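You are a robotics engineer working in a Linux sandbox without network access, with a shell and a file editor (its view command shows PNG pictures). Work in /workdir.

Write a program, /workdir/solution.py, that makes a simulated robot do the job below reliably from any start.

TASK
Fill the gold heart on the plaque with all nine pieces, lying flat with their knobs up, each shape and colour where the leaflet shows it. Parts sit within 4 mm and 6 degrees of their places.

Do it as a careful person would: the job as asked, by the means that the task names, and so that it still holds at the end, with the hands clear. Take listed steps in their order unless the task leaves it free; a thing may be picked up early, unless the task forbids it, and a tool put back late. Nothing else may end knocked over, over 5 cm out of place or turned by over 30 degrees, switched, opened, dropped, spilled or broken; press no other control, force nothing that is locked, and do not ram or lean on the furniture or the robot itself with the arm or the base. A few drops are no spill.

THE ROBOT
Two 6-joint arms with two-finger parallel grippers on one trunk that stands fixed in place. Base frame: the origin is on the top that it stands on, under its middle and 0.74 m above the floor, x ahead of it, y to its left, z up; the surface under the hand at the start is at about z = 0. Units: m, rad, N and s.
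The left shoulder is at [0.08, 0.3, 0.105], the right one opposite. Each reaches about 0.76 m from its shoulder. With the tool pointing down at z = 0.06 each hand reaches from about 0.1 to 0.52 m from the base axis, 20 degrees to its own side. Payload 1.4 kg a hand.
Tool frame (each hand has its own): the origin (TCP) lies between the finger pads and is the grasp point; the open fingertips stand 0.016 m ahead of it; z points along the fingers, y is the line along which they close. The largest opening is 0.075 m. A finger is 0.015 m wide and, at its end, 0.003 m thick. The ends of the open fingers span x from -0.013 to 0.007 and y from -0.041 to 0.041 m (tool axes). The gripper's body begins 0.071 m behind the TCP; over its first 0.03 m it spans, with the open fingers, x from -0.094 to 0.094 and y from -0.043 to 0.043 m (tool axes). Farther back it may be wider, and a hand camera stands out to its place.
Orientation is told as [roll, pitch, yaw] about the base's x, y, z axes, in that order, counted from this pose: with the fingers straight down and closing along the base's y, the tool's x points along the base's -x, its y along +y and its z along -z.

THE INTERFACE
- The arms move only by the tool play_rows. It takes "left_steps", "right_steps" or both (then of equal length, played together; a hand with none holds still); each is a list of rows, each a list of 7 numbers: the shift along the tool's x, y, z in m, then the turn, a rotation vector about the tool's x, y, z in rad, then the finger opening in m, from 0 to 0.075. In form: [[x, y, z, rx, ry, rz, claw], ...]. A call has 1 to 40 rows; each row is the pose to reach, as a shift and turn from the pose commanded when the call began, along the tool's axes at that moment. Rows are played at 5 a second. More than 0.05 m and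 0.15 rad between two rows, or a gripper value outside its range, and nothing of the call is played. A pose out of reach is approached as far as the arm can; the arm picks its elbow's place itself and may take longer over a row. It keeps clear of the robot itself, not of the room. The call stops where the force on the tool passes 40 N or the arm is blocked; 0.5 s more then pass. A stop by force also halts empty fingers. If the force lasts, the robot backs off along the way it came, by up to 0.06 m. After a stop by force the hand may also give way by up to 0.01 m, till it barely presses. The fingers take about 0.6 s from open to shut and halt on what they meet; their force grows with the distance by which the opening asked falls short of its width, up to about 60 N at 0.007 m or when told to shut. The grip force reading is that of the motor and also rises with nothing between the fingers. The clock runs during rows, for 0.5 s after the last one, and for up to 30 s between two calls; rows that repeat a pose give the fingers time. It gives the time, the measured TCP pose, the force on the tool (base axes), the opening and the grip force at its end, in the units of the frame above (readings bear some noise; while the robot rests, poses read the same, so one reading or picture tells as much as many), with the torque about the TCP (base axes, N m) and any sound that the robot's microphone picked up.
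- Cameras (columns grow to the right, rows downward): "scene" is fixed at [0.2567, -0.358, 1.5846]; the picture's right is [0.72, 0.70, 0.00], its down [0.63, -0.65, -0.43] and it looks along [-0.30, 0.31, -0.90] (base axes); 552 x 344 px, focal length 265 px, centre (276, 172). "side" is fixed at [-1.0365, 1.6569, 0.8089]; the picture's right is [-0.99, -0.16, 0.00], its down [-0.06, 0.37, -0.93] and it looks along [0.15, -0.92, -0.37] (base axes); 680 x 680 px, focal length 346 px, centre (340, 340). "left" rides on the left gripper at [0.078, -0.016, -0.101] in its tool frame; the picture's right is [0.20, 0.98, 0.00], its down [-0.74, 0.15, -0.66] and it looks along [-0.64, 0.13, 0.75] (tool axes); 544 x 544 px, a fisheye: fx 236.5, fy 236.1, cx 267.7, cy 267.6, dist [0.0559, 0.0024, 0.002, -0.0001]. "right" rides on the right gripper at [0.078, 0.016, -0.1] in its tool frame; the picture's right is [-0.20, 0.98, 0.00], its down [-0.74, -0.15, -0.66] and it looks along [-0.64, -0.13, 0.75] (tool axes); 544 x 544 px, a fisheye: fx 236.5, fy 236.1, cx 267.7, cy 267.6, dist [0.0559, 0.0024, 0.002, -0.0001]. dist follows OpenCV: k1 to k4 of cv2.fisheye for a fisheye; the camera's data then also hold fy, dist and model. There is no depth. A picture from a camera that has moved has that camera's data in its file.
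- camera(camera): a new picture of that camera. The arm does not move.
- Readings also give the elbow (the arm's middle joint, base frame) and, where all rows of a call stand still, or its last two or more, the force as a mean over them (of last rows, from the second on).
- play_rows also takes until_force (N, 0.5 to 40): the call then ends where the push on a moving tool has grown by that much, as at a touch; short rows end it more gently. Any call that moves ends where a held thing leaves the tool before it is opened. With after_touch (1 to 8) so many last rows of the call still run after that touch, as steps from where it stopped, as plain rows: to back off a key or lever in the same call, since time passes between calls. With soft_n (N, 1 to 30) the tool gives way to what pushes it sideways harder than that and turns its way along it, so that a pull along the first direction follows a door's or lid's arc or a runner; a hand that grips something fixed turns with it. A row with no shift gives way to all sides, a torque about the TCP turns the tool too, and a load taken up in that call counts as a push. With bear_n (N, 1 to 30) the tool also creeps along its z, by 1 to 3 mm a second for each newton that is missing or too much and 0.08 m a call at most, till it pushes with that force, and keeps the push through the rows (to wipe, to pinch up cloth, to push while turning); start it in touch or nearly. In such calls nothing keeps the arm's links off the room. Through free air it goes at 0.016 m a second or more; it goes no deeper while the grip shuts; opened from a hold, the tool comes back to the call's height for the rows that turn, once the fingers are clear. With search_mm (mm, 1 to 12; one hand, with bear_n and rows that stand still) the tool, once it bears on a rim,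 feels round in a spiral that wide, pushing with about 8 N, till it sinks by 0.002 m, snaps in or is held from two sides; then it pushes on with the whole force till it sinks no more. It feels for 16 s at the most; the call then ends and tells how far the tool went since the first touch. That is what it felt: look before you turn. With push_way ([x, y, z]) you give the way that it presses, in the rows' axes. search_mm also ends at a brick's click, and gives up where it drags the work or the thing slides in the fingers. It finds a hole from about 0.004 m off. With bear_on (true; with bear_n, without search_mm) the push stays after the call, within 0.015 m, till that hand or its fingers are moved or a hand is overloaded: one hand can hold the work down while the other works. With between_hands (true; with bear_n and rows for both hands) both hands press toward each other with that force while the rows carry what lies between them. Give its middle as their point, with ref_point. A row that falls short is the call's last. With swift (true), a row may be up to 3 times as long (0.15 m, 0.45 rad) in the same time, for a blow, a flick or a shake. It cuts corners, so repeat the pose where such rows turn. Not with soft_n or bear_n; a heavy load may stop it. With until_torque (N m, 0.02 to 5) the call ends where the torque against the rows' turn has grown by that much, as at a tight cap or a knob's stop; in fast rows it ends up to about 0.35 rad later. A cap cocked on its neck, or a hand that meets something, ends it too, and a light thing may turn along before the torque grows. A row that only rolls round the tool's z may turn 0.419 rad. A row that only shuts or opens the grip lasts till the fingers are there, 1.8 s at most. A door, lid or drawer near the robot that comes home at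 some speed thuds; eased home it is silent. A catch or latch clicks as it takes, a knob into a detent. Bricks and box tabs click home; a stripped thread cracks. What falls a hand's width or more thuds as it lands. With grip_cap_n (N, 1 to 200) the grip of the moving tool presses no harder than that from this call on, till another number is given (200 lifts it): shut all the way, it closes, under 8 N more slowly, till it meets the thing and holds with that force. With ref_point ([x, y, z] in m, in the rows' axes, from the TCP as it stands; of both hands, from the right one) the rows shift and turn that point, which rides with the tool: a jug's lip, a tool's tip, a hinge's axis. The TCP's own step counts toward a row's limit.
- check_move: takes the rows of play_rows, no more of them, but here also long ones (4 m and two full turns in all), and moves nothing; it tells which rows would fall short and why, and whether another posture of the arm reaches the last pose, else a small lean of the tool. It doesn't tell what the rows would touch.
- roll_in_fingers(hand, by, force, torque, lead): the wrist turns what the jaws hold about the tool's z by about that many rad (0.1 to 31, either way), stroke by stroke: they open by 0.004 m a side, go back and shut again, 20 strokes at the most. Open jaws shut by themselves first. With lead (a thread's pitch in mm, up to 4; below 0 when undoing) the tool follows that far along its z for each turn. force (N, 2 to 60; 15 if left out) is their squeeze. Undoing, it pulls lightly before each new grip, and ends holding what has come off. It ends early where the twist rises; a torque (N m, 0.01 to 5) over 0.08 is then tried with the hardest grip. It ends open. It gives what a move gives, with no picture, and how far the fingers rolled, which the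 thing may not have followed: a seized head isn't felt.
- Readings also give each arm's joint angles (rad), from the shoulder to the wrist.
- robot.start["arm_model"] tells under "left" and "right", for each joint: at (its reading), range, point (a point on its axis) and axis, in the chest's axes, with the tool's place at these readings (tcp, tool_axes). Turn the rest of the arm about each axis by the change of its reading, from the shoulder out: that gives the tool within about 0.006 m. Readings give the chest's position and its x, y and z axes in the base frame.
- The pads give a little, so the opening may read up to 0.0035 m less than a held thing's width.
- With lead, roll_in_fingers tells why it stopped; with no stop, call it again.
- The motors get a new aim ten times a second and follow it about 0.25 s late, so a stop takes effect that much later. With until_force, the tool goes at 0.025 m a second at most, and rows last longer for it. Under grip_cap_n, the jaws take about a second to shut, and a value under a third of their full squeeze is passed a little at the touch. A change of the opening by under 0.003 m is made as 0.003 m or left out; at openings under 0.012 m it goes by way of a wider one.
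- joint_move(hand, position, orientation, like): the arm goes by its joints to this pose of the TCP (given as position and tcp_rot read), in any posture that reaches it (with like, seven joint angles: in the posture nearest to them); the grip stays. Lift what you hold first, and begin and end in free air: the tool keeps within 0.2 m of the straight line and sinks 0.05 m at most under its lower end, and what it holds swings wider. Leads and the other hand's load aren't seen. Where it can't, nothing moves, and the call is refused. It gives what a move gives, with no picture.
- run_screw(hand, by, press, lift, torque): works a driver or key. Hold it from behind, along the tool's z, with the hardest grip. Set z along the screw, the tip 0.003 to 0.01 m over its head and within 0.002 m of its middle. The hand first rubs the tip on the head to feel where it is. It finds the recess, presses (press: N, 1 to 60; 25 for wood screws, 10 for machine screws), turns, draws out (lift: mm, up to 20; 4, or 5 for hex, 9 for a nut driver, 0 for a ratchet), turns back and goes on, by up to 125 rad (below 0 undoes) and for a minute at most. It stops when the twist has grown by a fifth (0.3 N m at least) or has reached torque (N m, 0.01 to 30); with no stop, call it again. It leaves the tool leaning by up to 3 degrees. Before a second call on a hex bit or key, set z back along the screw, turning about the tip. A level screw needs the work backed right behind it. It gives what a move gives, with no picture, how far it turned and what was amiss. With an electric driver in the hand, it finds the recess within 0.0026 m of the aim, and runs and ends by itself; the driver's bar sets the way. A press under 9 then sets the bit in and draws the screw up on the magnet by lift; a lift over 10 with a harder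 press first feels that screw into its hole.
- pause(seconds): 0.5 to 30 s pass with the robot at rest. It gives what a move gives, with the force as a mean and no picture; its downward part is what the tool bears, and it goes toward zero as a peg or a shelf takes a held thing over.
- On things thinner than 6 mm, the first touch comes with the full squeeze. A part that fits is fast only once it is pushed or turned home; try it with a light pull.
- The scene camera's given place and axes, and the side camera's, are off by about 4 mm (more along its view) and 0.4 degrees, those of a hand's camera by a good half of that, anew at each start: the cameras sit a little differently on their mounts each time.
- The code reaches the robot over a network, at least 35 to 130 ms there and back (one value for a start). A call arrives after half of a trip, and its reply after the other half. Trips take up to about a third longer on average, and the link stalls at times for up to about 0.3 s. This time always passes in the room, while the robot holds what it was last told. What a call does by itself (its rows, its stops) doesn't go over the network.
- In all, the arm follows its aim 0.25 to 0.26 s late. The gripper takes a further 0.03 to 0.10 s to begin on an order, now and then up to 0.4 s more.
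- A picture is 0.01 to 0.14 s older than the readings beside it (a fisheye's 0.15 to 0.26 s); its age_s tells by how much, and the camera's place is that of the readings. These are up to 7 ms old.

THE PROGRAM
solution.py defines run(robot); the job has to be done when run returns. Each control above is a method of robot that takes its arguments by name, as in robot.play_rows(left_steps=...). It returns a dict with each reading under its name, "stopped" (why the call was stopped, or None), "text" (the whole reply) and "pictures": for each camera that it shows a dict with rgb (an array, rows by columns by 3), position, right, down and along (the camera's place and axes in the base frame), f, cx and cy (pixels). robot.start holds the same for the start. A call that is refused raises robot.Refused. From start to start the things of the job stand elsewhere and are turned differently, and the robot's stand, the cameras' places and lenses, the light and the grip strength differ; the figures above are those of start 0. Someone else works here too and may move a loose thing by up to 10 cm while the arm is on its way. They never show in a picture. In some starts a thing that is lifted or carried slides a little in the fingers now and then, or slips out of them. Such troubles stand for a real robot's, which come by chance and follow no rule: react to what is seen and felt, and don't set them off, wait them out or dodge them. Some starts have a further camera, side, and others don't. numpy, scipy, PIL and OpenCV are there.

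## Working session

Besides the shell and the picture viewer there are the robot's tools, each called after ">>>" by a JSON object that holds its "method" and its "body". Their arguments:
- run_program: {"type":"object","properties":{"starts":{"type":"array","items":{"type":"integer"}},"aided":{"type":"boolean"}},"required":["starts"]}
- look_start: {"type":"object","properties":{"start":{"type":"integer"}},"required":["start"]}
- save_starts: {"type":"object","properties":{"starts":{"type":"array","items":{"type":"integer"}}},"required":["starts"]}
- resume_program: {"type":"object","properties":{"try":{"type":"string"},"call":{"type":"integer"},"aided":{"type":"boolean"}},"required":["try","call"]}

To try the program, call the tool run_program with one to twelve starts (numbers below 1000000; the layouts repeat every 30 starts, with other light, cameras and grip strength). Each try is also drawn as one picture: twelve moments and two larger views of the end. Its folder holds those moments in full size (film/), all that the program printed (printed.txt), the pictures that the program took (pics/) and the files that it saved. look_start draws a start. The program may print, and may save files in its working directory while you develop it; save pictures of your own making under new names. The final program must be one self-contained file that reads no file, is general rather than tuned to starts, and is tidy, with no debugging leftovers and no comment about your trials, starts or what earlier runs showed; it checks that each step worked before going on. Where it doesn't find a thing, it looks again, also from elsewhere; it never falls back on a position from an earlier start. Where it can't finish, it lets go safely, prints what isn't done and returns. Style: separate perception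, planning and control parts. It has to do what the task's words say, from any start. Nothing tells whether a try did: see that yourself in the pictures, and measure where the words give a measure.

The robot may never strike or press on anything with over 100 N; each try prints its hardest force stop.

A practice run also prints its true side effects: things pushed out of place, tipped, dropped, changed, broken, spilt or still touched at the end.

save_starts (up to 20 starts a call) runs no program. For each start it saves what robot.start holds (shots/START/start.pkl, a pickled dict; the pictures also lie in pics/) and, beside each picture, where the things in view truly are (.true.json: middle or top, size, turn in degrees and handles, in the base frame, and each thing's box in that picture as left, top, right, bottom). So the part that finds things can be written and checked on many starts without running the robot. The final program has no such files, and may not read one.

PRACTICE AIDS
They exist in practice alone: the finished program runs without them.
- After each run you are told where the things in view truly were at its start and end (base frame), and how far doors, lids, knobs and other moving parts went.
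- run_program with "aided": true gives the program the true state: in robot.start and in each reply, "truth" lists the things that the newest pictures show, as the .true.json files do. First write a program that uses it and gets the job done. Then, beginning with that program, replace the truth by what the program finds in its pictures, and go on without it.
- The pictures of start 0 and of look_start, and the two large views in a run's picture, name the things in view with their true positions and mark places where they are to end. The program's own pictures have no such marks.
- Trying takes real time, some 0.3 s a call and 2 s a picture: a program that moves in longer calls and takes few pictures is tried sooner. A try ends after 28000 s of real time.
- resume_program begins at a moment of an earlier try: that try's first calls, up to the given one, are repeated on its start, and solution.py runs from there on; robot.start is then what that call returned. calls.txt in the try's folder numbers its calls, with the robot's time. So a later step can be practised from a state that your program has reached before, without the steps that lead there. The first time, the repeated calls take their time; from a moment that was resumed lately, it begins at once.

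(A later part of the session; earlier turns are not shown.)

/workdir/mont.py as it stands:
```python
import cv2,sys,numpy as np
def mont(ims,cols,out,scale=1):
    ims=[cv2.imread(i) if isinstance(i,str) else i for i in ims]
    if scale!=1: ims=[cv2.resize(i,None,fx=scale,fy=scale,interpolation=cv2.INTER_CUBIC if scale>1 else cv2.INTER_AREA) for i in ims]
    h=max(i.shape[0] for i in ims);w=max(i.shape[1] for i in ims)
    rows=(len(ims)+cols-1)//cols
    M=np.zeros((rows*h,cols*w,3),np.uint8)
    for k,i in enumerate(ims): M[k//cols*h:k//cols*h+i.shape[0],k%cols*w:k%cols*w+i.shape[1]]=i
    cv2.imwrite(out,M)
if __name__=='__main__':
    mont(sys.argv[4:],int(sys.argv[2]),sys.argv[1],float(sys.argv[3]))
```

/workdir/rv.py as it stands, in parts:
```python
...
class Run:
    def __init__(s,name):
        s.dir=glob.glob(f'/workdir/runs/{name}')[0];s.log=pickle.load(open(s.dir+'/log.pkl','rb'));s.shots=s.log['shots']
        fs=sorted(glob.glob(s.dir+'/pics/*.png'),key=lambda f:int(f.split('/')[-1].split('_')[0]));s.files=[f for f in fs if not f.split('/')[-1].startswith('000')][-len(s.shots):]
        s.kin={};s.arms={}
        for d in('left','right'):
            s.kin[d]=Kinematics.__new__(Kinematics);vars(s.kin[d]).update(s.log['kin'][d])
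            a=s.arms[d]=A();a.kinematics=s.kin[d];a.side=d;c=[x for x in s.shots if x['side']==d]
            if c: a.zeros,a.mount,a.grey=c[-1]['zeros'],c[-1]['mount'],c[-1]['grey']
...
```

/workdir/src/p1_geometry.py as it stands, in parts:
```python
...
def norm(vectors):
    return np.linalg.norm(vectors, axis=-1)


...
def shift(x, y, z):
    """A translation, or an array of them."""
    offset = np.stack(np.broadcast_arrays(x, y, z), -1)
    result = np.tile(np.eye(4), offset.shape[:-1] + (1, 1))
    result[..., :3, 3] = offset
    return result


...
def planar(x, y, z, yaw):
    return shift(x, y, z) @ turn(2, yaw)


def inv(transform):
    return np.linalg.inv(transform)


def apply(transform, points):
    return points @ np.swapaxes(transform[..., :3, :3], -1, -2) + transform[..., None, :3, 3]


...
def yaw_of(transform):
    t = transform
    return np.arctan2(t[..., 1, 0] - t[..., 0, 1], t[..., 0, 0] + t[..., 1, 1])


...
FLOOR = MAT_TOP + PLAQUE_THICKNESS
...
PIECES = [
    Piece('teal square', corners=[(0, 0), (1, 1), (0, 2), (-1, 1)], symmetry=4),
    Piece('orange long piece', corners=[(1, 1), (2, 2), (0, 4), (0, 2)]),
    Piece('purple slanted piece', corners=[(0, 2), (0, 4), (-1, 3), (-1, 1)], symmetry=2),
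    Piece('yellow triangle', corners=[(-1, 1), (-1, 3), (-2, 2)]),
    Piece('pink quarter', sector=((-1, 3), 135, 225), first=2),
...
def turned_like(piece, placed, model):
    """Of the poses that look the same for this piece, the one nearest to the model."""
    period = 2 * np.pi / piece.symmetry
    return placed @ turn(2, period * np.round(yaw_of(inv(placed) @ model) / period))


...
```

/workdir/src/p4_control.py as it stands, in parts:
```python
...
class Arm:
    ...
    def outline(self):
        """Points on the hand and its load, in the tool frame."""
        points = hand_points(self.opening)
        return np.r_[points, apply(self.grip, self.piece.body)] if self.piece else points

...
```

>>> {"method": "run_program", "body": {"starts": [2,0,17,28], "aided": true}}

```text
start 2: the program ran to its end; ended at 563 s after 276 calls; force stops 0; side effects: none; picture: runs/013_start2/film.png
truly, at the start (base frame, m): heart plaque middle [0.412, 0.145, 0.019], turned -90.0 degrees; teal square piece middle [0.203, 0.458, 0.02], turned -64.0 degrees; orange long piece middle [0.351, -0.196, 0.021], turned 94.0 degrees; purple slanted piece middle [0.37, 0.498, 0.021], turned 123.0 degrees; yellow triangle piece middle [0.234, -0.067, 0.021], turned 40.0 degrees; red quarter piece middle [0.384, -0.038, 0.021], turned 9.0 degrees; pink quarter piece middle [0.228, 0.355, 0.021], turned -46.0 degrees; blue quarter piece middle [0.497, 0.324, 0.021], turned -89.0 degrees; green wedge piece middle [0.387, 0.312, 0.021], turned -8.0 degrees; pink wedge piece middle [0.534, -0.031, 0.021], turned 164.0 degrees; heart mosaic project board middle [0.381, 0.156, 0.005], turned -89.0 degrees; keepsake album project board middle [0.372, 0.144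, -0.136], turned -90.0 degrees; heart mosaic leaflet middle [0.669, 0.144, 0.133], turned -90.0 degrees; cardboard base middle [0.444, 0.644, 0.005], turned 74.0 degrees; green paper tube middle [0.372, -0.156, -0.244], turned -90.0 degrees; caddy shell middle [0.412, 0.144, -0.261], turned -90.0 degrees
truly, at the end (base frame, m): heart plaque middle [0.411, 0.145, 0.019], turned -90.0 degrees; teal square piece middle [0.369, 0.144, 0.034], turned -180.0 degrees; orange long piece middle [0.42, 0.111, 0.034], turned -90.0 degrees; purple slanted piece middle [0.42, 0.161, 0.034], turned 90.0 degrees; yellow triangle piece middle [0.403, 0.195, 0.034], turned -90.0 degrees; red quarter piece middle [0.461, 0.178, 0.034], turned -90.0 degrees; pink quarter piece middle [0.436, 0.202, 0.034], turned -90.0 degrees; blue quarter piece middle [0.437, 0.087, 0.034], turned -91.0 degrees; green wedge piece middle [0.46, 0.094, 0.034], turned -91.0 degrees; pink wedge piece middle [0.46, 0.128, 0.034], turned -90.0 degrees; heart mosaic project board middle [0.381, 0.156, 0.005], turned -89.0 degrees; cardboard base middle [0.444, 0.644, 0.005], turned 74.0 degrees; keepsake album project board middle [0.372, 0.144, -0.136], turned -90.0 degrees; heart mosaic leaflet middle [0.669, 0.144, 0.133], turned -90.0 degrees
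1.5  -3.4 170.5   2.1]
[247 p94 508s] levelled [ 2.8 -0.3  3.1 -0.3 18.4 -1.7]
[248 p95 508s] down [ 2.  -2.2  4.  13.3 10.1 -1.8] 4.31
[254 p97 517s]       flat teal square 0.99 0.86 [ 0.  -1.1 -0.  22.3  6.3  1. ] 0.72
[254 p97 517s]       flat orange long piece 0.97 0.96 [-0.3 -1.5  0.2  8.6 -4.6  0.5] 0.6
[254 p97 517s]       flat purple slanted piece 0.95 0.9 [ 0.2 -0.9  0.4  2.2  0.7 -4.4] 0.5
[254 p97 517s]       flat yellow triangle 0.94 0.84 [ 0.8 -1.6  0.5  1.9  4.2 -3.6] 0.6
[254 p97 517s]       flat pink quarter 0.99 0.89 [  1.1  -2.3   0.3   2.3 -14.1   2.7] 0.72
[254 p97 517s]       flat red quarter 0.94 0.89 [ 0.6 -1.3  1.  47.2 -9.7 -0.3] 1.9
[254 p97 517s]       flat blue quarter 0.98 0.92 [  0.9  -1.1   0.2   5.3   3.7 -39.1] 0.36
[254 p97 517s]       flat pink wedge 0.96 0.81 [  2.4  -1.9   0.2  18.1 -19.2 -16.1] 0.76
[254 p97 517s] ===== green wedge left spot None cost 1.9
[256 p98 521s] pick change [-0.1  1.   1.   0.   0.  -4.3] 0.94 0.85
[258 p99 525s] grasp miss [-0.7 -0.  -1.9] 0.94 0.68
[261 p100 529s]       held 0.98 0.64 1.0 [ 0.2  0.2 -0.2 -2.   1.2  7.6]
[263 p101 533s]       held 0.98 0.64 None None
[265 p102 536s]       held 0.98 0.64 None None
[265 p102 536s]    crossing [  1.5   0.3   0.7  -7.6 -16.8  -5.3] above 8.73
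[266 p102 538s] dipped [ -7.    0.4   5.6  -8.  147.4  -6.1]
[267 p102 543s] pushed [  1.1   0.4   1.3   0.3 167.5  -1.3]
[268 p102 548s] levelled [ 2.2  0.3  0.2 -1.2 14.1 -6.7]
[269 p103 548s] down [ 0.4 -1.9  0.6 13.3 -2.5 -7.1] 0.82
[275 p105 558s]       flat teal square 0.99 0.84 [ 0.  -1.1 -0.1 24.1  4.2  1.9] 0.7
[275 p105 558s]       flat orange long piece 0.96 0.95 [-0.4 -1.4  0.4 12.5 -9.3 -0.4] 0.81
[275 p105 558s]       flat purple slanted piece 0.95 0.91 [ 0.1 -0.9  0.4  2.  -1.2 -2.2] 0.48
[275 p105 558s]       flat yellow triangle 0.94 0.84 [ 0.7 -1.6  0.4  1.9 -0.3 -0.5] 0.48
[275 p105 558s]       flat pink quarter 1.0 0.89 [  0.9  -2.2   0.3   2.5 -16.1   6.6] 0.75
[275 p105 558s]       flat red quarter 0.93 0.88 [ 0.5 -1.2  0.9 55.3 -8.4  3.5] 1.98
[275 p105 558s]       flat blue quarter 0.98 0.92 [  0.3  -1.5  -0.1  23.  -20.3  -5.1] 0.81
[275 p105 558s]       flat pink wedge 0.96 0.81 [ 0.2 -2.3  0.2  8.2  1.4 -5.7] 0.33
[275 p105 558s]       flat green wedge 0.88 0.58 [ -0.3  -2.7   1.   24.2  24.1 -17.7] 1.75
All nine pieces lie in the heart.
[276 p105 563s] zeros [array([  4.9,   0. ,  -0.4,  33.6,  22.5, -30.5]), array([-23.6,   4.1,   3.8,  64. ,   3. ,  18.4])] real 433.44 cpu 68.82

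start 0: the program ran to its end; ended at 637 s after 311 calls; force stops 0; side effects: none; picture: runs/013_start0/film.png
truly, at the start (base frame, m): heart plaque middle [0.417, 0.102, 0.019], turned 81.0 degrees; teal square piece middle [0.232, 0.359, 0.021], turned 157.0 degrees; orange long piece middle [0.49, -0.208, 0.021], turned -137.0 degrees; purple slanted piece middle [0.475, 0.405, 0.021], turned 16.0 degrees; yellow triangle piece middle [0.263, 0.239, 0.021], turned 1.0 degrees; red quarter piece middle [0.425, -0.081, 0.021], turned 138.0 degrees; pink quarter piece middle [0.22, 0.019, 0.021], turned 7.0 degrees; blue quarter piece middle [0.442, 0.276, 0.021], turned -144.0 degrees; green wedge piece middle [0.366, 0.305, 0.021], turned 15.0 degrees; pink wedge piece middle [0.502, -0.072, 0.021], turned 90.0 degrees; heart mosaic project board middle [0.379, 0.094, 0.005], turned -91.0 degrees; cardboard base middle [0.429, 0.594, 0.005], turned 97.0 degrees; heart mosaic leaflet middle [0.669, 0.094, 0.133], turned -90.0 degrees; desk caddy project board middle [0.372, 0.094, -0.28], turned -90.0 degrees
truly, at the end (base frame, m): heart plaque middle [0.418, 0.102, 0.019], turned 81.0 degrees; teal square piece middle [0.459, 0.095, 0.034], turned 171.0 degrees; orange long piece middle [0.414, 0.136, 0.034], turned 82.0 degrees; purple slanted piece middle [0.406, 0.086, 0.034], turned -98.0 degrees; yellow triangle piece middle [0.417, 0.05, 0.034], turned 81.0 degrees; red quarter piece middle [0.363, 0.075, 0.034], turned 81.0 degrees; pink quarter piece middle [0.383, 0.049, 0.034], turned 81.0 degrees; blue quarter piece middle [0.402, 0.163, 0.034], turned 81.0 degrees; green wedge piece middle [0.376, 0.158, 0.034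], turned 81.0 degrees; pink wedge piece middle [0.372, 0.125, 0.034], turned 81.0 degrees; cardboard base middle [0.429, 0.594, 0.005], turned 97.0 degrees; heart mosaic project board middle [0.379, 0.094, 0.005], turned -91.0 degrees
d piece 0.92 0.76 [-0.8 -0.9  0.5  5.3 -4.1 13.9] 0.87
[284 p104 581s]       flat yellow triangle 0.9 0.71 [-0.2 -0.6  0.3  6.2 18.4  5.8] 0.74
[284 p104 581s]       flat pink quarter 0.99 0.81 [ 0.1 -1.4  0.4 -5.1 -1.1 11.9] 0.58
[284 p104 581s]       flat red quarter 1.0 0.69 [-0.7 -1.6  0.2 -8.5  6.2  9.5] 0.48
[284 p104 581s]       flat blue quarter 0.9 0.71 [-0.7 -1.1  0.4  1.9  1.3 20.1] 0.46
[284 p104 581s]       flat pink wedge 0.96 0.82 [-0.5 -2.3  0.5 -5.7 -0.7 35.2] 0.7
[284 p104 581s] ===== green wedge left spot None cost 2.22
[287 p105 589s] pick change [  0.8  -0.2  -0.2   0.    0.  -19.1] 0.95 0.83
[289 p106 592s] grasp miss [-0.   0.1 -0.7] 0.98 0.62
[292 p107 596s]       held 1.0 0.71 None None
[294 p108 601s]       held 0.94 0.67 None None
[296 p109 604s]       held 0.66 0.47 0.72 [ 0.2  0.1  0.1  0.2  2.  -1.8]
[296 p109 604s]    crossing [-2.  -1.5 -0.8 -0.5 24.8  0.8] above 5.89
[297 p109 606s]    crossing [-0.2 -2.2 -0.4 -0.7 -0.3 -5.8] above 4.57
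[298 p109 608s]    crossing [-0.4 -1.3 -0.7  0.7  1.6  3. ] above 7.04
[299 p109 610s]    crossing [-0.2 -0.6 -0.6  1.2  5.3 -1.5] above 6.93
[300 p110 610s]       held 0.77 0.55 0.77 [ 0.   0.2  0.3 -0.4  2.4  0.3]
[300 p110 610s]    crossing [-0.4 -1.4 -0.7 -3.7  6.6 -3.6] above 7.14
[301 p110 613s] dipped [-11.4  -1.2   1.4  -9.  194.5  -3.7]
[302 p110 616s] pushed [  1.5  -0.4   4.3  -4.4 179.4   2.3]
[303 p110 621s] levelled [ 3.6 -0.1 -0.4 -2.6  8.6 -2.9]
[304 p111 621s] down [-1.3 -1.3 -0.  14.  -3.1 -3.9] 0.22
[310 p113 632s]       flat teal square 0.97 0.9 [-0.  -0.9  0.4  5.2 -0.  -0.8] 0.55
[310 p113 632s]       flat orange long piece 0.95 0.93 [ -0.7  -0.8   0.5 -14.9  12.3  20.8] 1.07
[310 p113 632s]       flat purple slanted piece 0.94 0.91 [-0.7 -0.8  0.5 -5.  21.2 12.7] 1.14
[310 p113 632s]       flat yellow triangle 0.9 0.76 [  0.   -0.9   0.4  -6.7 -13.2   5.3] 0.77
[310 p113 632s]       flat pink quarter 0.98 0.76 [  0.   -1.5   0.3 -14.7  10.8  11.9] 0.85
[310 p113 632s]       flat red quarter 1.0 0.69 [-0.7 -1.2  0.5  8.9  9.5 14.1] 0.9
[310 p113 632s]       flat blue quarter 0.97 0.89 [-0.5 -1.1  0.4  8.6  4.5 11.6] 0.7
[310 p113 632s]       flat pink wedge 0.97 0.7 [ -1.4  -1.7   0.3 -21.8  14.2   9.3] 0.74
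[310 p113 632s]       flat green wedge 0.92 0.71 [-1.7 -0.9  0.6 19.2 12.7  5.4] 1.13
All nine pieces lie in the heart.
[311 p113 637s] zeros [array([ 13.4,   1.6, -10.3,   6.9,   4.3, -25.6]), array([ -2. ,  12.1, -11.7,  -9.2,   0.5, -19.9])] real 500.61 cpu 76.4

start 17: the program ran to its end; ended at 912 s after 466 calls; force stops 0; side effects: none; picture: runs/013_start17/film.png
truly, at the start (base frame, m): heart plaque middle [0.435, -0.011, 0.019], turned 178.0 degrees; teal square piece middle [0.202, 0.282, 0.021], turned -177.0 degrees; orange long piece middle [0.481, -0.268, 0.021], turned -13.0 degrees; purple slanted piece middle [0.437, 0.351, 0.021], turned -66.0 degrees; yellow triangle piece middle [0.222, -0.21, 0.021], turned 107.0 degrees; red quarter piece middle [0.357, -0.192, 0.021], turned 66.0 degrees; pink quarter piece middle [0.221, 0.17, 0.021], turned 109.0 degrees; blue quarter piece middle [0.474, 0.179, 0.021], turned -39.0 degrees; green wedge piece middle [0.373, 0.143, 0.021], turned 120.0 degrees; pink wedge piece middle [0.503, -0.169, 0.021], turned -137.0 degrees; cardboard base middle [0.32, 0.486, 0.005], turned 106.0 degrees; heart mosaic project board middle [0.375, -0.011, 0.005], turned -89.0 degrees; heart mosaic leaflet middle [0.669, -0.006, 0.133], turned -90.0 degrees
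truly, at the end (base frame, m): heart plaque middle [0.435, -0.011, 0.019], turned 178.0 degrees; teal square piece middle [0.436, 0.031, 0.034], turned 88.0 degrees; orange long piece middle [0.401, -0.018, 0.034], turned 178.0 degrees; purple slanted piece middle [0.452, -0.02, 0.034], turned 179.0 degrees; yellow triangle piece middle [0.485, -0.004, 0.034], turned 179.0 degrees; red quarter piece middle [0.468, -0.061, 0.034], turned 179.0 degrees; pink quarter piece middle [0.492, -0.038, 0.034], turned 179.0 degrees; blue quarter piece middle [0.376, -0.034, 0.034], turned 178.0 degrees; green wedge piece middle [0.384, -0.058, 0.034], turned 178.0 degrees; pink wedge piece middle [0.418, -0.061, 0.034], turned 178.0 degrees; cardboard base middle [0.32, 0.486, 0.005], turned 106.0 degrees; heart mosaic project board middle [0.375, -0.011, 0.005], turned -89.0 degrees
  1.2  4.3] above 2.02
[436 p164 860s]    crossing [-0.3 -0.6  0.   1.5 -1.9 -7.4] above 5.79
[437 p165 860s]       held 0.85 0.68 0.89 [  0.8  -0.2   0.5  -1.2 -10.4  -1.2]
[437 p165 860s]    crossing [-0.4 -0.3 -0.   2.5  0.7 -8.7] above 5.42
[438 p165 863s] dipped [-12.3  -0.9  10.4  -4.4 174.3 -11.1]
[438 p165 863s] NOT SEATED 1
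[441 p166 867s]       held 0.92 0.74 None None
[443 p167 869s]       held 0.94 0.76 None None
[443 p167 869s]    crossing [ 4.2  2.   0.8 -3.9 -6.6 -3.2] above 7.03
[444 p167 871s]    crossing [ 2.2  1.5  0.5  3.9  2.7 -0.5] above 10.48
[445 p167 873s]    crossing [ 0.9 -0.   0.2 -3.7  2.1 -2.2] above 3.65
[446 p168 873s]       held 0.94 0.76 None None
[446 p168 873s]    crossing [ 0.3 -0.6  0.1 -4.   2.4 -0.1] above 3.61
[447 p168 876s] dipped [ -6.6  -1.2   8.1  -1.9 173.3   1.4]
[447 p168 876s] NOT SEATED 2
[450 p169 880s]       held 0.94 0.76 None None
[452 p170 883s]       held 0.98 0.79 None None
[452 p170 883s]    crossing [ 5.  -0.7  1.  20.7 -6.2 12.3] above 8.08
[453 p170 885s]    crossing [ 2.4 -1.9  0.5 -2.2  0.8  6.4] above 5.64
[454 p170 887s]    crossing [-0.1  0.4  0.  -3.1 -0.2 -0.4] above 5.49
[455 p171 887s]       held 0.87 0.7 None None
[455 p171 887s]    crossing [-0.4  0.7 -0.  -0.4  2.7 -0.2] above 5.35
[456 p171 889s] dipped [-12.5   1.1   5.9   3.  172.9  -0.7]
[457 p171 892s] pushed [  3.3   0.1   3.2  -1.8 178.9  -4.6]
[458 p171 896s] levelled [ 2.5  0.1  0.5 -6.9 10.9 -3. ]
[459 p172 896s] down [-0.9 -2.1  0.9 14.6  6.9 -4. ] 1.29
[465 p174 906s]       flat teal square 0.97 0.94 [ 0.2 -1.   0.7 22.5 13.7 -2. ] 1.41
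[465 p174 906s]       flat orange long piece 0.99 0.92 [-0.7 -1.2  0.4 -3.6  0.7  1.1] 0.51
[465 p174 906s]       flat purple slanted piece 0.92 0.83 [ 0.  -0.8  0.4 11.2 -4.   0.6] 1.03
[465 p174 906s]       flat yellow triangle 0.89 0.64 [ 0.6 -1.4  0.5 -6.5 14.1 17.8] 0.78
[465 p174 906s]       flat pink quarter 0.98 0.71 [ 0.3 -1.7  0.6  3.5 15.7 14.3] 0.89
[465 p174 906s]       flat red quarter 0.96 0.78 [  0.4  -1.9   1.1  18.2 -15.    5.7] 1.71
[465 p174 906s]       flat blue quarter 0.95 0.63 [ -0.9  -1.8  -0.2 -20.8  14.7   6.5] 0.41
[465 p174 906s]       flat pink wedge 0.96 0.72 [-2.  -0.7  0.5 10.3  2.6  0.9] 0.64
[465 p174 906s]       flat green wedge 0.84 0.61 [-1.4 -2.3  2.  23.  65.6  0.8] 3.14
All nine pieces lie in the heart.
[466 p174 912s] zeros [array([-25.8,   1.3, -11.1, -37.5, -18.7, -55.5]), array([-14.4,   4.6,  -7.4,  17.8,  44.1, -23.5])] real 679.45 cpu 111.86

start 28: the program ran to its end; ended at 732 s after 372 calls; force stops 0; side effects: none; picture: runs/013_start28/film.png
truly, at the start (base frame, m): heart plaque middle [0.289, 0.044, 0.019], turned -90.0 degrees; teal square piece middle [0.259, 0.344, 0.021], turned -70.0 degrees; orange long piece middle [0.476, -0.261, 0.021], turned -128.0 degrees; purple slanted piece middle [0.433, 0.341, 0.021], turned 136.0 degrees; yellow triangle piece middle [0.171, -0.139, 0.021], turned -132.0 degrees; red quarter piece middle [0.463, -0.054, 0.021], turned -133.0 degrees; pink quarter piece middle [0.223, 0.229, 0.021], turned 19.0 degrees; blue quarter piece middle [0.448, 0.168, 0.021], turned -113.0 degrees; green wedge piece middle [0.439, 0.245, 0.021], turned -18.0 degrees; pink wedge piece middle [0.481, 0.063, 0.021], turned -16.0 degrees; cardboard base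 middle [0.406, 0.531, 0.005], turned 85.0 degrees; heart mosaic project board middle [0.334, 0.044, 0.005], turned -90.0 degrees; heart mosaic leaflet middle [0.619, 0.044, 0.133], turned -90.0 degrees
truly, at the end (base frame, m): heart plaque middle [0.289, 0.044, 0.019], turned -90.0 degrees; teal square piece middle [0.247, 0.044, 0.034], turned -180.0 degrees; orange long piece middle [0.297, 0.01, 0.034], turned -90.0 degrees; purple slanted piece middle [0.298, 0.061, 0.034], turned 90.0 degrees; yellow triangle piece middle [0.28, 0.094, 0.034], turned -90.0 degrees; red quarter piece middle [0.338, 0.078, 0.034], turned -90.0 degrees; pink quarter piece middle [0.313, 0.102, 0.034], turned -88.0 degrees; blue quarter piece middle [0.314, -0.014, 0.034], turned -90.0 degrees; green wedge piece middle [0.337, -0.007, 0.034], turned -90.0 degrees; pink wedge piece middle [0.338, 0.027, 0.034], turned -90.0 degrees; cardboard base middle [0.406, 0.531, 0.005], turned 85.0 degrees; heart mosaic project board middle [0.334, 0.044, 0.005], turned -90.0 degrees
0.6 -13.4   2. ] 1.86
[344 p131 678s]       flat purple slanted piece 0.95 0.92 [ 0.7 -0.5  0.7  7.2  8.6  6.5] 0.98
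[344 p131 678s]       flat pink quarter 1.0 0.95 [  0.3  -2.5   0.5 -10.3 -14.1  34.8] 0.86
[344 p131 678s]       flat red quarter 0.92 0.86 [-0.5 -1.9  1.1 11.3 18.6 -1. ] 1.78
[344 p131 678s]       flat blue quarter 0.94 0.84 [ 0.4 -0.8  0.1 -7.5 -8.3 -8.4] 0.39
[344 p131 678s]       flat pink wedge 0.99 0.84 [  0.9  -1.5   0.5 -20.3  -3.8   5.6] 1.12
[344 p131 678s] ===== green wedge left spot None cost 0.72
[346 p132 683s] pick change [-0.1  3.6 -1.9  0.   0.  16.2] 0.94 0.8
[348 p133 687s] grasp miss [-2.7  0.8 -1. ] 0.92 0.71
[350 p134 689s] grasp miss [-0.1  0.4  0.2] 0.9 0.68
[353 p135 693s]       held 0.93 0.59 0.98 [ 0.3  0.8 -0.6 -2.  -5.1 10.5]
[355 p136 697s]       held 0.95 0.59 None None
[357 p137 699s]       held 0.95 0.59 None None
[357 p137 699s]    crossing [  3.4   5.1   1.1  -7.8 -17.7 -12.4] above 9.63
[358 p137 702s]    crossing [ 2.4  2.3  0.7 -5.2 -2.8  0. ] above 4.54
[359 p137 704s]    crossing [-0.6  1.3  0.3  1.4  1.1 -0.1] above 7.38
[360 p137 706s]    crossing [-0.5  0.7  0.2  2.3  2.7 -2.9] above 5.92
[361 p138 706s]       held 0.95 0.59 None None
[361 p138 706s]    crossing [-0.7  0.   0.2  2.9  1.5 -2.7] above 5.99
[362 p138 708s] dipped [ -9.2  -0.6   3.8   0.4 161.5  -3.4]
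[363 p138 712s] pushed [ -1.5   0.5   4.2  12.9 181.7   6.3]
[364 p138 717s] levelled [ 2.3  0.6 -0.7 -1.1 12.3 -3.8]
[365 p139 717s] down [ 0.1 -1.9  0.1 16.6 -0.9 -0.3] 0.41
[371 p141 726s]       flat teal square 0.9 0.77 [  0.   -0.8  -0.1 -16.5 -15.1  -1.1] 0.49
[371 p141 726s]       flat yellow triangle 0.93 0.85 [ 1.2 -2.1  0.7  0.7 -3.9  0.1] 0.78
[371 p141 726s]       flat orange long piece 0.95 0.95 [-0.4 -1.   1.  15.3 -9.1  3.1] 1.57
[371 p141 726s]       flat purple slanted piece 0.93 0.89 [ 0.3 -0.2  0.6  4.2  8.1  2.2] 0.8
[371 p141 726s]       flat pink quarter 1.0 0.95 [  0.2  -2.1   0.5  -9.8 -12.9  29.9] 0.83
[371 p141 726s]       flat red quarter 0.94 0.89 [-0.7 -1.9  1.   4.4 18.1  5.8] 1.63
[371 p141 726s]       flat blue quarter 0.97 0.84 [-0.  -1.3  0.5 11.4 -8.9 -4. ] 0.97
[371 p141 726s]       flat pink wedge 0.96 0.83 [-0.4 -1.5  0.8 -5.5  0.2 -2.7] 0.91
[371 p141 726s]       flat green wedge 0.81 0.61 [ -0.5  -2.4   0.8  11.3  12.2 -12.5] 1.14
All nine pieces lie in the heart.
[372 p141 732s] zeros [array([-7.9, -0.3, -7.8, 17.4, -6.2,  5.6]), array([-9.3,  4.1, -0.4, 49.2, 33.2, 50.9])] real 571.26 cpu 100.65
```

```bash
cd /workdir; ls runs/013_start2 runs/013_start2/film | head -40; for s in 2 0 17 28; do echo == $s; grep -E "SETBACK|NOT |STOPPED|=====" runs/013_start$s/printed.txt; done; cat t_per.py | head -60
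```

```text
runs/013_start2:
calls.txt
film
film.png
log.pkl
pics
printed.txt
solution.py

runs/013_start2/film:
00_0s.png
01_30s.png
02_80s.png
03_106s.png
04_137s.png
05_171s.png
06_217s.png
07_259s.png
08_325s.png
09_403s.png
10_473s.png
11_563s.png
== 2
[25 p12 45s] ===== teal square left spot None cost 0.73
[50 p21 124s] ===== orange long piece right spot [ 241.  -164.5] cost 8.58
[65 p26 156s] ===== orange long piece left spot None cost 3.32
[68 p27 168s] SETBACK the orange long piece needs another grasp
[68 p27 168s] ===== orange long piece left spot None cost 4.25
[91 p36 207s] ===== purple slanted piece left spot None cost 0.42
[114 p45 248s] ===== yellow triangle left spot None cost 1.46
[136 p53 296s] ===== pink quarter left spot None cost 0.5
[150 p59 322s] NOT SEATED 0
[165 p64 349s] ===== red quarter left spot None cost 1.35
[188 p73 392s] ===== blue quarter left spot None cost 0.79
[213 p83 434s] ===== pink wedge right spot [241.  127.5] cost 7.91
[228 p88 467s] ===== pink wedge left spot None cost 0.79
[254 p97 517s] ===== green wedge left spot None cost 1.9
== 0
[25 p12 45s] ===== teal square left spot None cost 2.93
[42 p18 108s] NOT SEATED 0
[57 p23 137s] ===== orange long piece right spot [322.6 -65.2] cost 7.29
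[70 p27 167s] ===== orange long piece left spot None cost 1.47
[92 p35 216s] ===== purple slanted piece left spot None cost 0.95
[116 p44 260s] ===== yellow triangle left spot None cost 1.73
[133 p51 288s] NOT SEATED 0
[147 p55 315s] NOT SEATED 1
[164 p61 344s] ===== pink quarter left spot None cost 1.39
[185 p69 383s] ===== red quarter right spot None cost 3.44
[201 p75 413s] NOT SEATED 0
[219 p81 443s] ===== blue quarter left spot None cost 1.5
[245 p91 493s] ===== pink wedge right spot None cost 5.96
[265 p98 539s] NOT SEATED 0
[284 p104 581s] ===== green wedge left spot None cost 2.22
== 17
[35 p16 113s] ===== teal square left spot None cost 2.25
[55 p23 155s] NOT SEATED 0
[66 p27 170s] NOT SEATED 1
[83 p33 199s] ===== orange long piece right spot None cost 5.57
[111 p44 266s] ===== purple slanted piece left spot None cost 4.69
[135 p53 315s] ===== yellow triangle right spot None cost 3.86
[152 p59 350s] NOT SEATED 0
[169 p65 379s] ===== pink quarter right spot None cost 6.36
[192 p74 423s] ===== red quarter right spot None cost 2.42
[216 p83 468s] ===== blue quarter left spot None cost 3.74
[233 p89 503s] NOT SEATED 0
[250 p95 531s] ===== pink wedge right spot None cost 1.85
[289 p111 606s] NOT CONFIRMED pink wedge
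[292 p112 616s] ===== pink wedge right spot None cost 0.47
[306 p118 636s] NOT SEATED 0
[315 p121 648s] NOT SEATED 1
[321 p123 657s] NOT SEATED 2
[332 p126 676s] NOT SEATED 3
[363 p138 733s] NOT CONFIRMED pink wedge
[366 p139 743s] ===== pink wedge right spot None cost 0.69
[381 p145 765s] NOT SEATED 0
[393 p149 782s] NOT SEATED 1
[410 p155 814s] ===== green wedge left spot None cost 3.88
[429 p162 850s] NOT SEATED 0
[438 p165 863s] NOT SEATED 1
[447 p168 876s] NOT SEATED 2
== 28
[25 p12 48s] ===== teal square left spot None cost 0.19
[50 p21 128s] ===== orange long piece right spot None cost 0.64
[75 p30 176s] ===== purple slanted piece left spot None cost 0.44
[101 p39 223s] ===== yellow triangle right spot None cost 1.06
[104 p40 232s] SETBACK the yellow triangle needs another grasp
[104 p40 232s] ===== yellow triangle right spot None cost 0.81
[106 p41 235s] SETBACK the yellow triangle needs another grasp
[106 p41 235s] ===== yellow triangle right spot None cost 1.07
[110 p43 242s] SETBACK the yellow triangle is not under the hand
[112 p44 246s] ===== yellow triangle left spot None cost 0.41
[115 p45 257s] SETBACK the yellow triangle needs another grasp
[115 p45 257s] ===== yellow triangle right spot None cost 1.36
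[150 p59 331s] NOT CONFIRMED orange long piece
[150 p59 331s] NOT CONFIRMED purple slanted piece
[152 p60 334s] ===== orange long piece left spot None cost 0.34
[170 p67 367s] NOT SEATED 0
[181 p71 385s] NOT SEATED 1
[192 p75 407s] NOT SEATED 2
[212 p82 442s] ===== purple slanted piece left spot None cost 0.29
[238 p92 482s] ===== pink quarter left spot None cost 0.42
[269 p103 540s] ===== red quarter right spot None cost 1.91
[293 p112 586s] ===== blue quarter left spot None cost 0.8
[318 p121 633s] ===== pink wedge left spot None cost 1.92
[344 p131 678s] ===== green wedge left spot None cost 0.72
import pickle,sys,time
exec(open('src/p1_geometry.py').read());exec(open('src/p2_perception.py').read())
from mont import mont
np.set_printoptions(precision=1,suppress=True,linewidth=200)
ALL=pickle.load(open('layouts.pkl','rb'))
def tool_of(r,side): return pose(Rotation.from_euler('xyz',r[side+'_tcp_rot']).as_matrix(),r[side+'_position'])@TOOL_DOWN
def cam_of(p): return pose(Rotation.from_matrix(np.array([p['right'],p['down'],p['along']]).T).as_matrix(),p['position'])
def truth_pose(piece,tr):
    t=[x for n,x in tr.items() if n.startswith(piece.name.replace(' piece',''))]
    if not t: return None,0
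    t=t[0];bb=(piece.outline.max(0)+piece.outline.min(0))/2
    return planar(*t['centre'][:2],t['centre'][2]-0.012,np.radians(t['yaw']))@shift(*-bb,0),t['tilt']
def draw(v,im,thing,T,col=(0,255,0),sc=1):
    for p in v.project(apply(T,thing.edges.points)): cv2.circle(im,tuple(np.round(((p+0.5)*sc-0.5)*16).astype(int).tolist()),12,col,-1,cv2.LINE_AA,4)
if __name__=='__main__':
  ims=[]
  for k in range(30):
    st=pickle.load(open(f'shots/{k}/start.pkl','rb'));vs=[]
    for side in('left','right'):
        t0=time.time();pic=st['pictures'][side];tool=tool_of(st,side);M=inv(tool)@cam_of(pic);g=mat_colour(pic)
        v=View(pic,g,tool,M,OPEN);d=find_fingers(v)
        if d is not None: M=shift(*-d)@M
        v=View(pic,g,tool,M,OPEN);vs.append(v)
        f=find_plaque(v,None,{});im=pic['rgb'][...,::-1].copy();im[v.hidden>0]//=2
        line_=f'{k} {side} fing {None if d is None else -d*1e3} '
        t=ALL[k]['heart plaque'];Tp=planar(*t['centre'][:2],FLOOR,np.radians(t['yaw']))
        if f is not None: line_+=f'PL {untwist(inv(Tp)@f)*[1e3,1e3,1e3,57,57,57]}';draw(v,im,PLAQUE,f)
        else: line_+=f'PL none vis {v.shows(apply(Tp,PLAQUE.edges.points)):.2f}'
        for p in PIECES:
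            fp=find_piece(v,p,None,f);T,tl=truth_pose(p,ALL[k])
            if fp: draw(v,im,p,fp.pose,(255,255,255))
            if T is None: continue
            vis=v.shows(apply(T,p.edges.points));dist=norm(T[:2,3]-v.camera[:2,3])
            if fp:
                e=untwist(inv(T)@fp.pose)*[1e3,1e3,1e3,57,57,57];per=360/p.symmetry;e[5]=(np.degrees(yaw_of(fp.pose)-yaw_of(T))+per/2)%per-per/2
                if norm(e[:3])>30 or abs(e[5])>12 or abs(np.degrees(tilt_of(fp.pose))-tl)>10: line_+=f'\n    BAD {p.name} q{fp.quality:.2f} s{fp.seen:.2f} {e} tilt {tl} {np.degrees(tilt_of(fp.pose)):.0f} d{dist:.2f}'
            elif vis>0.8 and dist<0.33: line_+=f'\n    MISS {p.name} vis {vis:.2f} d{dist:.2f} tilt {tl}'
        print(line_,f'{time.time()-t0:.1f}s');cv2.imwrite(f'v/s{k}{side[0]}.png',im)
    m=find_mat(vs);print('   mat',None if m is None else (m-ALL[k]['heart mosaic project board']['centre'][:2])*1e3)
```

View /workdir/runs/013_start17/film.png

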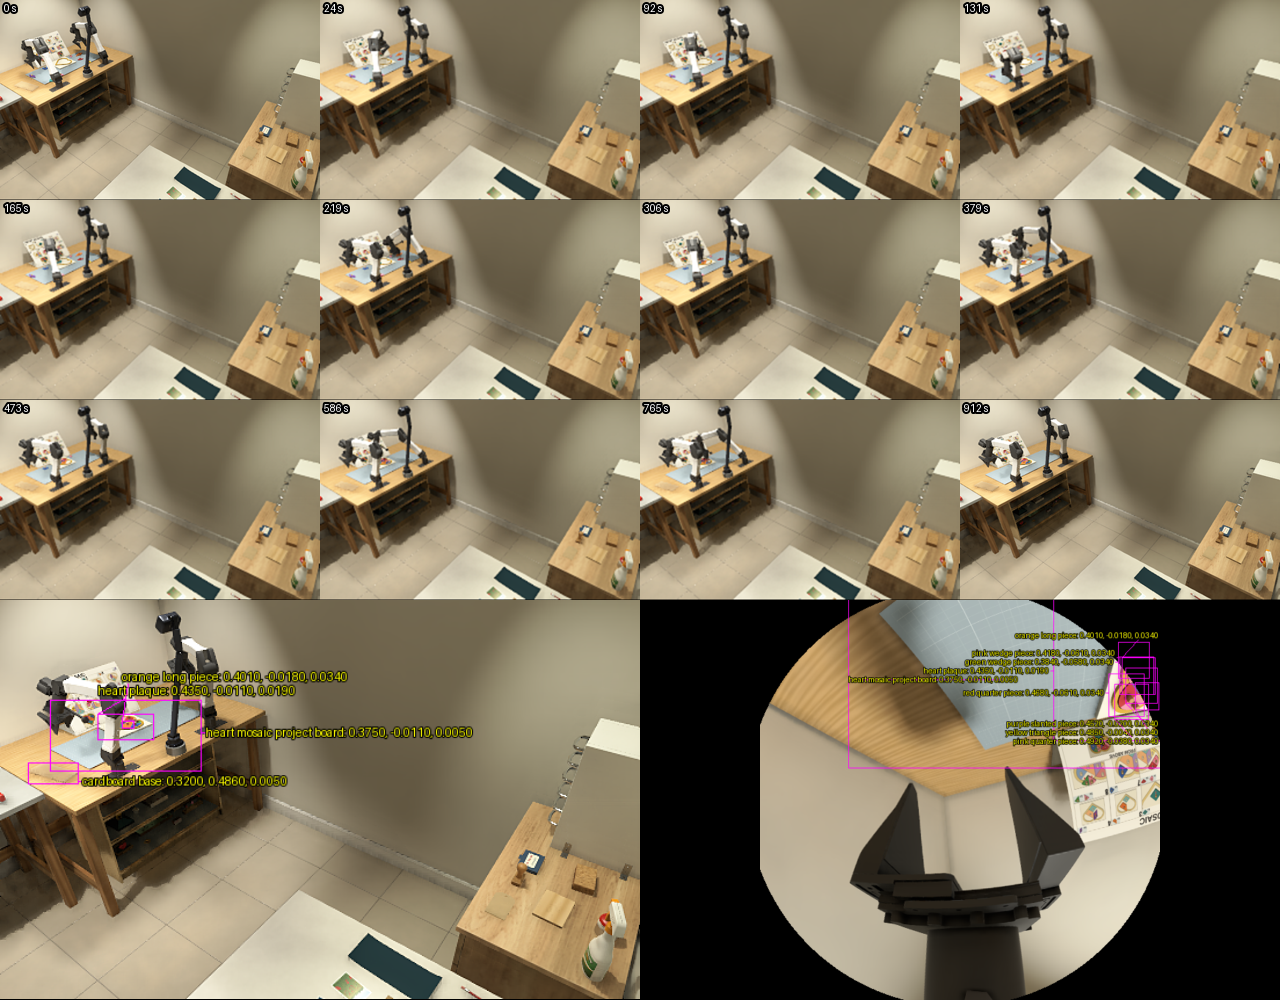

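```bash
cd /workdir; cat rv.py; cat > fin.py <<'EOF'
import sys,pickle,glob
exec(open('src/p1_geometry.py').read())
np.set_printoptions(precision=1,suppress=True,linewidth=200)
def truth_pose(piece,tr):
    t=[x for n,x in tr.items() if n.startswith(piece.name.replace(' piece',''))]
    if not t: return None,0
    t=t[0];bb=(piece.outline.max(0)+piece.outline.min(0))/2
    return planar(*t['centre'][:2],t['centre'][2]-0.012,np.radians(t['yaw']))@shift(*-bb,0),t.get('tilt',0)
def asdict(tr):
    return tr if isinstance(tr,dict) else {t['name']:t for t in tr}
def errors(tr):
    tr=asdict(tr);t=tr['heart plaque'];P=planar(*t['centre'][:2],FLOOR,np.radians(t['yaw']));out={}
    for p in PIECES:
        t=[x for n,x in tr.items() if n.startswith(p.name.replace(' piece',''))]
        if not t: continue
        T,tl=truth_pose(p,tr);bb=(p.outline.max(0)+p.outline.min(0))/2
        e=inv(p.slot)@turned_like(p,inv(P)@T,p.slot)
        mid=apply(inv(P),np.array([t[0]['centre']]))[0,:2]-(p.slot[:2,3]+bb)
        out[p.name]=(e[:3,3]*1e3,np.degrees(yaw_of(e)),tl,mid*1e3)
    return out
if __name__=='__main__':
    for d in sorted(sum([glob.glob(f'runs/{a}*') for a in sys.argv[1:]],[])):
        L=pickle.load(open(d+'/log.pkl','rb'));tr=L['shots'][-1]['truth']
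        print(d)
        for n,(e,y,tl,m) in errors(tr).items(): print(f'   {n:22s} {e} |{norm(e[:2]):.1f}| mid {norm(m):.1f} yaw {y:.1f} tilt {tl}')
EOF
python3 fin.py 013
```

```text
import pickle,glob,sys,importlib
from core import *
import core
from mont import mont
np.set_printoptions(precision=1,suppress=True,linewidth=220)
BY={p.name:p for p in PIECES}
for p in PIECES: BY[''.join(w[0] for w in p.name.split()[:2])]=p
class A:
    def joints_for(s,T): return s.kinematics.joints(T)-s.zeros
    def tool(s,q): return s.kinematics.tool(q+s.zeros)
class Run:
    def __init__(s,name):
        s.dir=glob.glob(f'/workdir/runs/{name}')[0];s.log=pickle.load(open(s.dir+'/log.pkl','rb'));s.shots=s.log['shots']
        fs=sorted(glob.glob(s.dir+'/pics/*.png'),key=lambda f:int(f.split('/')[-1].split('_')[0]));s.files=[f for f in fs if not f.split('/')[-1].startswith('000')][-len(s.shots):]
        s.kin={};s.arms={}
        for d in('left','right'):
            s.kin[d]=Kinematics.__new__(Kinematics);vars(s.kin[d]).update(s.log['kin'][d])
            a=s.arms[d]=A();a.kinematics=s.kin[d];a.side=d;c=[x for x in s.shots if x['side']==d]
            if c: a.zeros,a.mount,a.grey=c[-1]['zeros'],c[-1]['mount'],c[-1]['grey']
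    def rgb(s,i): return cv2.imread(s.files[i])[...,::-1]
    def view(s,i):
        h=s.shots[i];a=s.arms[h['side']]
        v=View({**h['picture'],'rgb':s.rgb(i)},a.grey,a.tool(h['joints']),a.mount,h['opening']);v.raw=s.rgb(i);return v
    def scene(s,i):
        h=s.shots[i];c=Scene();c.plaque,c.mat=h['plaque'],h['mat'];c.loose={BY[n]:t for n,t in h['loose'].items()};c.seated={BY[n]:t for n,t in h['seated'].items()};return c
def canvas(v,sc): return cv2.resize(np.ascontiguousarray(v.raw[...,::-1]),None,fx=sc,fy=sc,interpolation=cv2.INTER_CUBIC)
def dots(im,px,sc,col,r=14):
    for p in px: cv2.circle(im,tuple(np.round(((p+0.5)*sc-0.5)*16).astype(int).tolist()),r,col,-1,cv2.LINE_AA,4)
def crop(im,c,sc,h):
    c=np.clip((np.array(c)*sc).astype(int),h,544*sc-h);return im[c[1]-h:c[1]+h,c[0]-h:c[0]+h].copy()
def label(im,t): cv2.putText(im,str(t),(4,18),0,0.6,(0,0,0),4);cv2.putText(im,str(t),(4,18),0,0.6,(255,255,255),1);return im
def drawfit(im,v,p,T,clear,sc):
    for m in (trace(v.hiding([apply(T,KNOB)]),p.edges,T,2,clear),trace(v,KNOB_EDGES,T,2,True,False)):
        ms=misses_of([m],T);w=m.weights>0
        dots(im,v.project(apply(T,m.points))[m.counted|w],sc,(255,255,255),14)
        dots(im,m.pixels[w&(np.abs(ms)<0.8)],sc,(0,255,0),20);dots(im,m.pixels[w&(np.abs(ms)>=0.8)],sc,(0,0,255),28)
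def showfit(v,p,T,clear=True,sc=6,h=330,tag=''):
    im=canvas(v,sc);drawfit(im,v,p,T,clear,sc)
    return label(crop(im,v.project(apply(T,np.array([[0,0,PLATE]])))[0],sc,h),tag)
def heart(r,i,sc=3,h=330,tag=''):
    v=r.view(i);return label(crop(canvas(v,sc),v.project(r.shots[i]['plaque'][None,:3,3])[0],sc,h),f'{i} {tag}')
def grid(ims,n,out='v/a.png'): mont(ims,n,out)
runs/013_start0
   teal square            [-0.5 -0.5  0. ] |0.7| mid 0.7 yaw -0.0 tilt 0
   orange long piece      [-0.8 -0.6  0. ] |1.0| mid 1.0 yaw 1.0 tilt 0
   purple slanted piece   [-0.7 -0.5  0. ] |0.9| mid 0.9 yaw 1.0 tilt 0
   yellow triangle        [-0.7 -0.   0. ] |0.7| mid 0.7 yaw -0.0 tilt 0
   pink quarter           [ 0.2 -0.5  0. ] |0.6| mid 0.6 yaw -0.0 tilt 0
   red quarter            [-1.3 -0.8  0. ] |1.5| mid 1.5 yaw -0.0 tilt 0
   blue quarter           [-0.3 -1.5  0. ] |1.5| mid 1.5 yaw -0.0 tilt 0
   pink wedge             [-1.5 -2.   0. ] |2.5| mid 2.5 yaw -0.0 tilt 0
   green wedge            [-2.1 -0.8  0. ] |2.3| mid 2.3 yaw -0.0 tilt 0
runs/013_start17
   teal square            [ 0.5 -1.   0. ] |1.1| mid 1.1 yaw -0.0 tilt 0
   orange long piece      [-0.1 -1.5  0. ] |1.5| mid 1.5 yaw -0.0 tilt 0
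   purple slanted piece   [-0.3 -1.5  0. ] |1.5| mid 1.5 yaw 1.0 tilt 0
   yellow triangle        [ 1.1 -1.5  0. ] |1.9| mid 2.0 yaw 1.0 tilt 0
   pink quarter           [ 0.1 -1.9  0. ] |1.9| mid 1.8 yaw 1.0 tilt 0
   red quarter            [-0.9 -2.1  0. ] |2.2| mid 2.2 yaw 1.0 tilt 0
   blue quarter           [ 0.2 -1.8  0. ] |1.8| mid 1.8 yaw -0.0 tilt 0
   pink wedge             [-1.8 -0.5  0. ] |1.8| mid 1.8 yaw -0.0 tilt 0
   green wedge            [-1.5 -2.3  0. ] |2.7| mid 2.7 yaw -0.0 tilt 0
runs/013_start2
   teal square            [ 1.  -0.9  0. ] |1.4| mid 1.4 yaw 0.0 tilt 0
   orange long piece      [ 0.1 -0.7  0. ] |0.7| mid 0.7 yaw 0.0 tilt 0
   purple slanted piece   [ 1.  -0.9  0. ] |1.3| mid 1.3 yaw 0.0 tilt 0
   yellow triangle        [ 0.8 -0.9  0. ] |1.2| mid 1.2 yaw 0.0 tilt 0
   pink quarter           [ 1.  -1.8  0. ] |2.1| mid 2.1 yaw 0.0 tilt 0
   red quarter            [ 0.9 -0.9  0. ] |1.3| mid 1.3 yaw 0.0 tilt 0
   blue quarter           [-0.  -0.9  0. ] |0.9| mid 0.8 yaw -1.0 tilt 0
   pink wedge             [-0. -2.  0.] |2.0| mid 2.0 yaw 0.0 tilt 0
   green wedge            [ 0.2 -1.9  0. ] |2.0| mid 2.0 yaw -1.0 tilt 0
runs/013_start28
   teal square            [-0.  -0.9  0. ] |0.9| mid 0.9 yaw 0.0 tilt 0
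   orange long piece      [ 0.1 -1.7  0. ] |1.7| mid 1.7 yaw 0.0 tilt 0
   purple slanted piece   [-0.  -0.9  0. ] |0.9| mid 0.9 yaw 0.0 tilt 0
   yellow triangle        [ 0.8 -1.9  0. ] |2.1| mid 2.1 yaw 0.0 tilt 0
   pink quarter           [ 0. -3.  0.] |3.0| mid 2.8 yaw 2.0 tilt 0
   red quarter            [-0.1 -1.9  0. ] |1.9| mid 1.9 yaw 0.0 tilt 0
   blue quarter           [-0.  -1.8  0. ] |1.8| mid 1.8 yaw 0.0 tilt 0
   pink wedge             [-0. -2.  0.] |2.0| mid 2.0 yaw 0.0 tilt 0
   green wedge            [ 0.2 -3.   0. ] |3.0| mid 3.0 yaw 0.0 tilt 0
```

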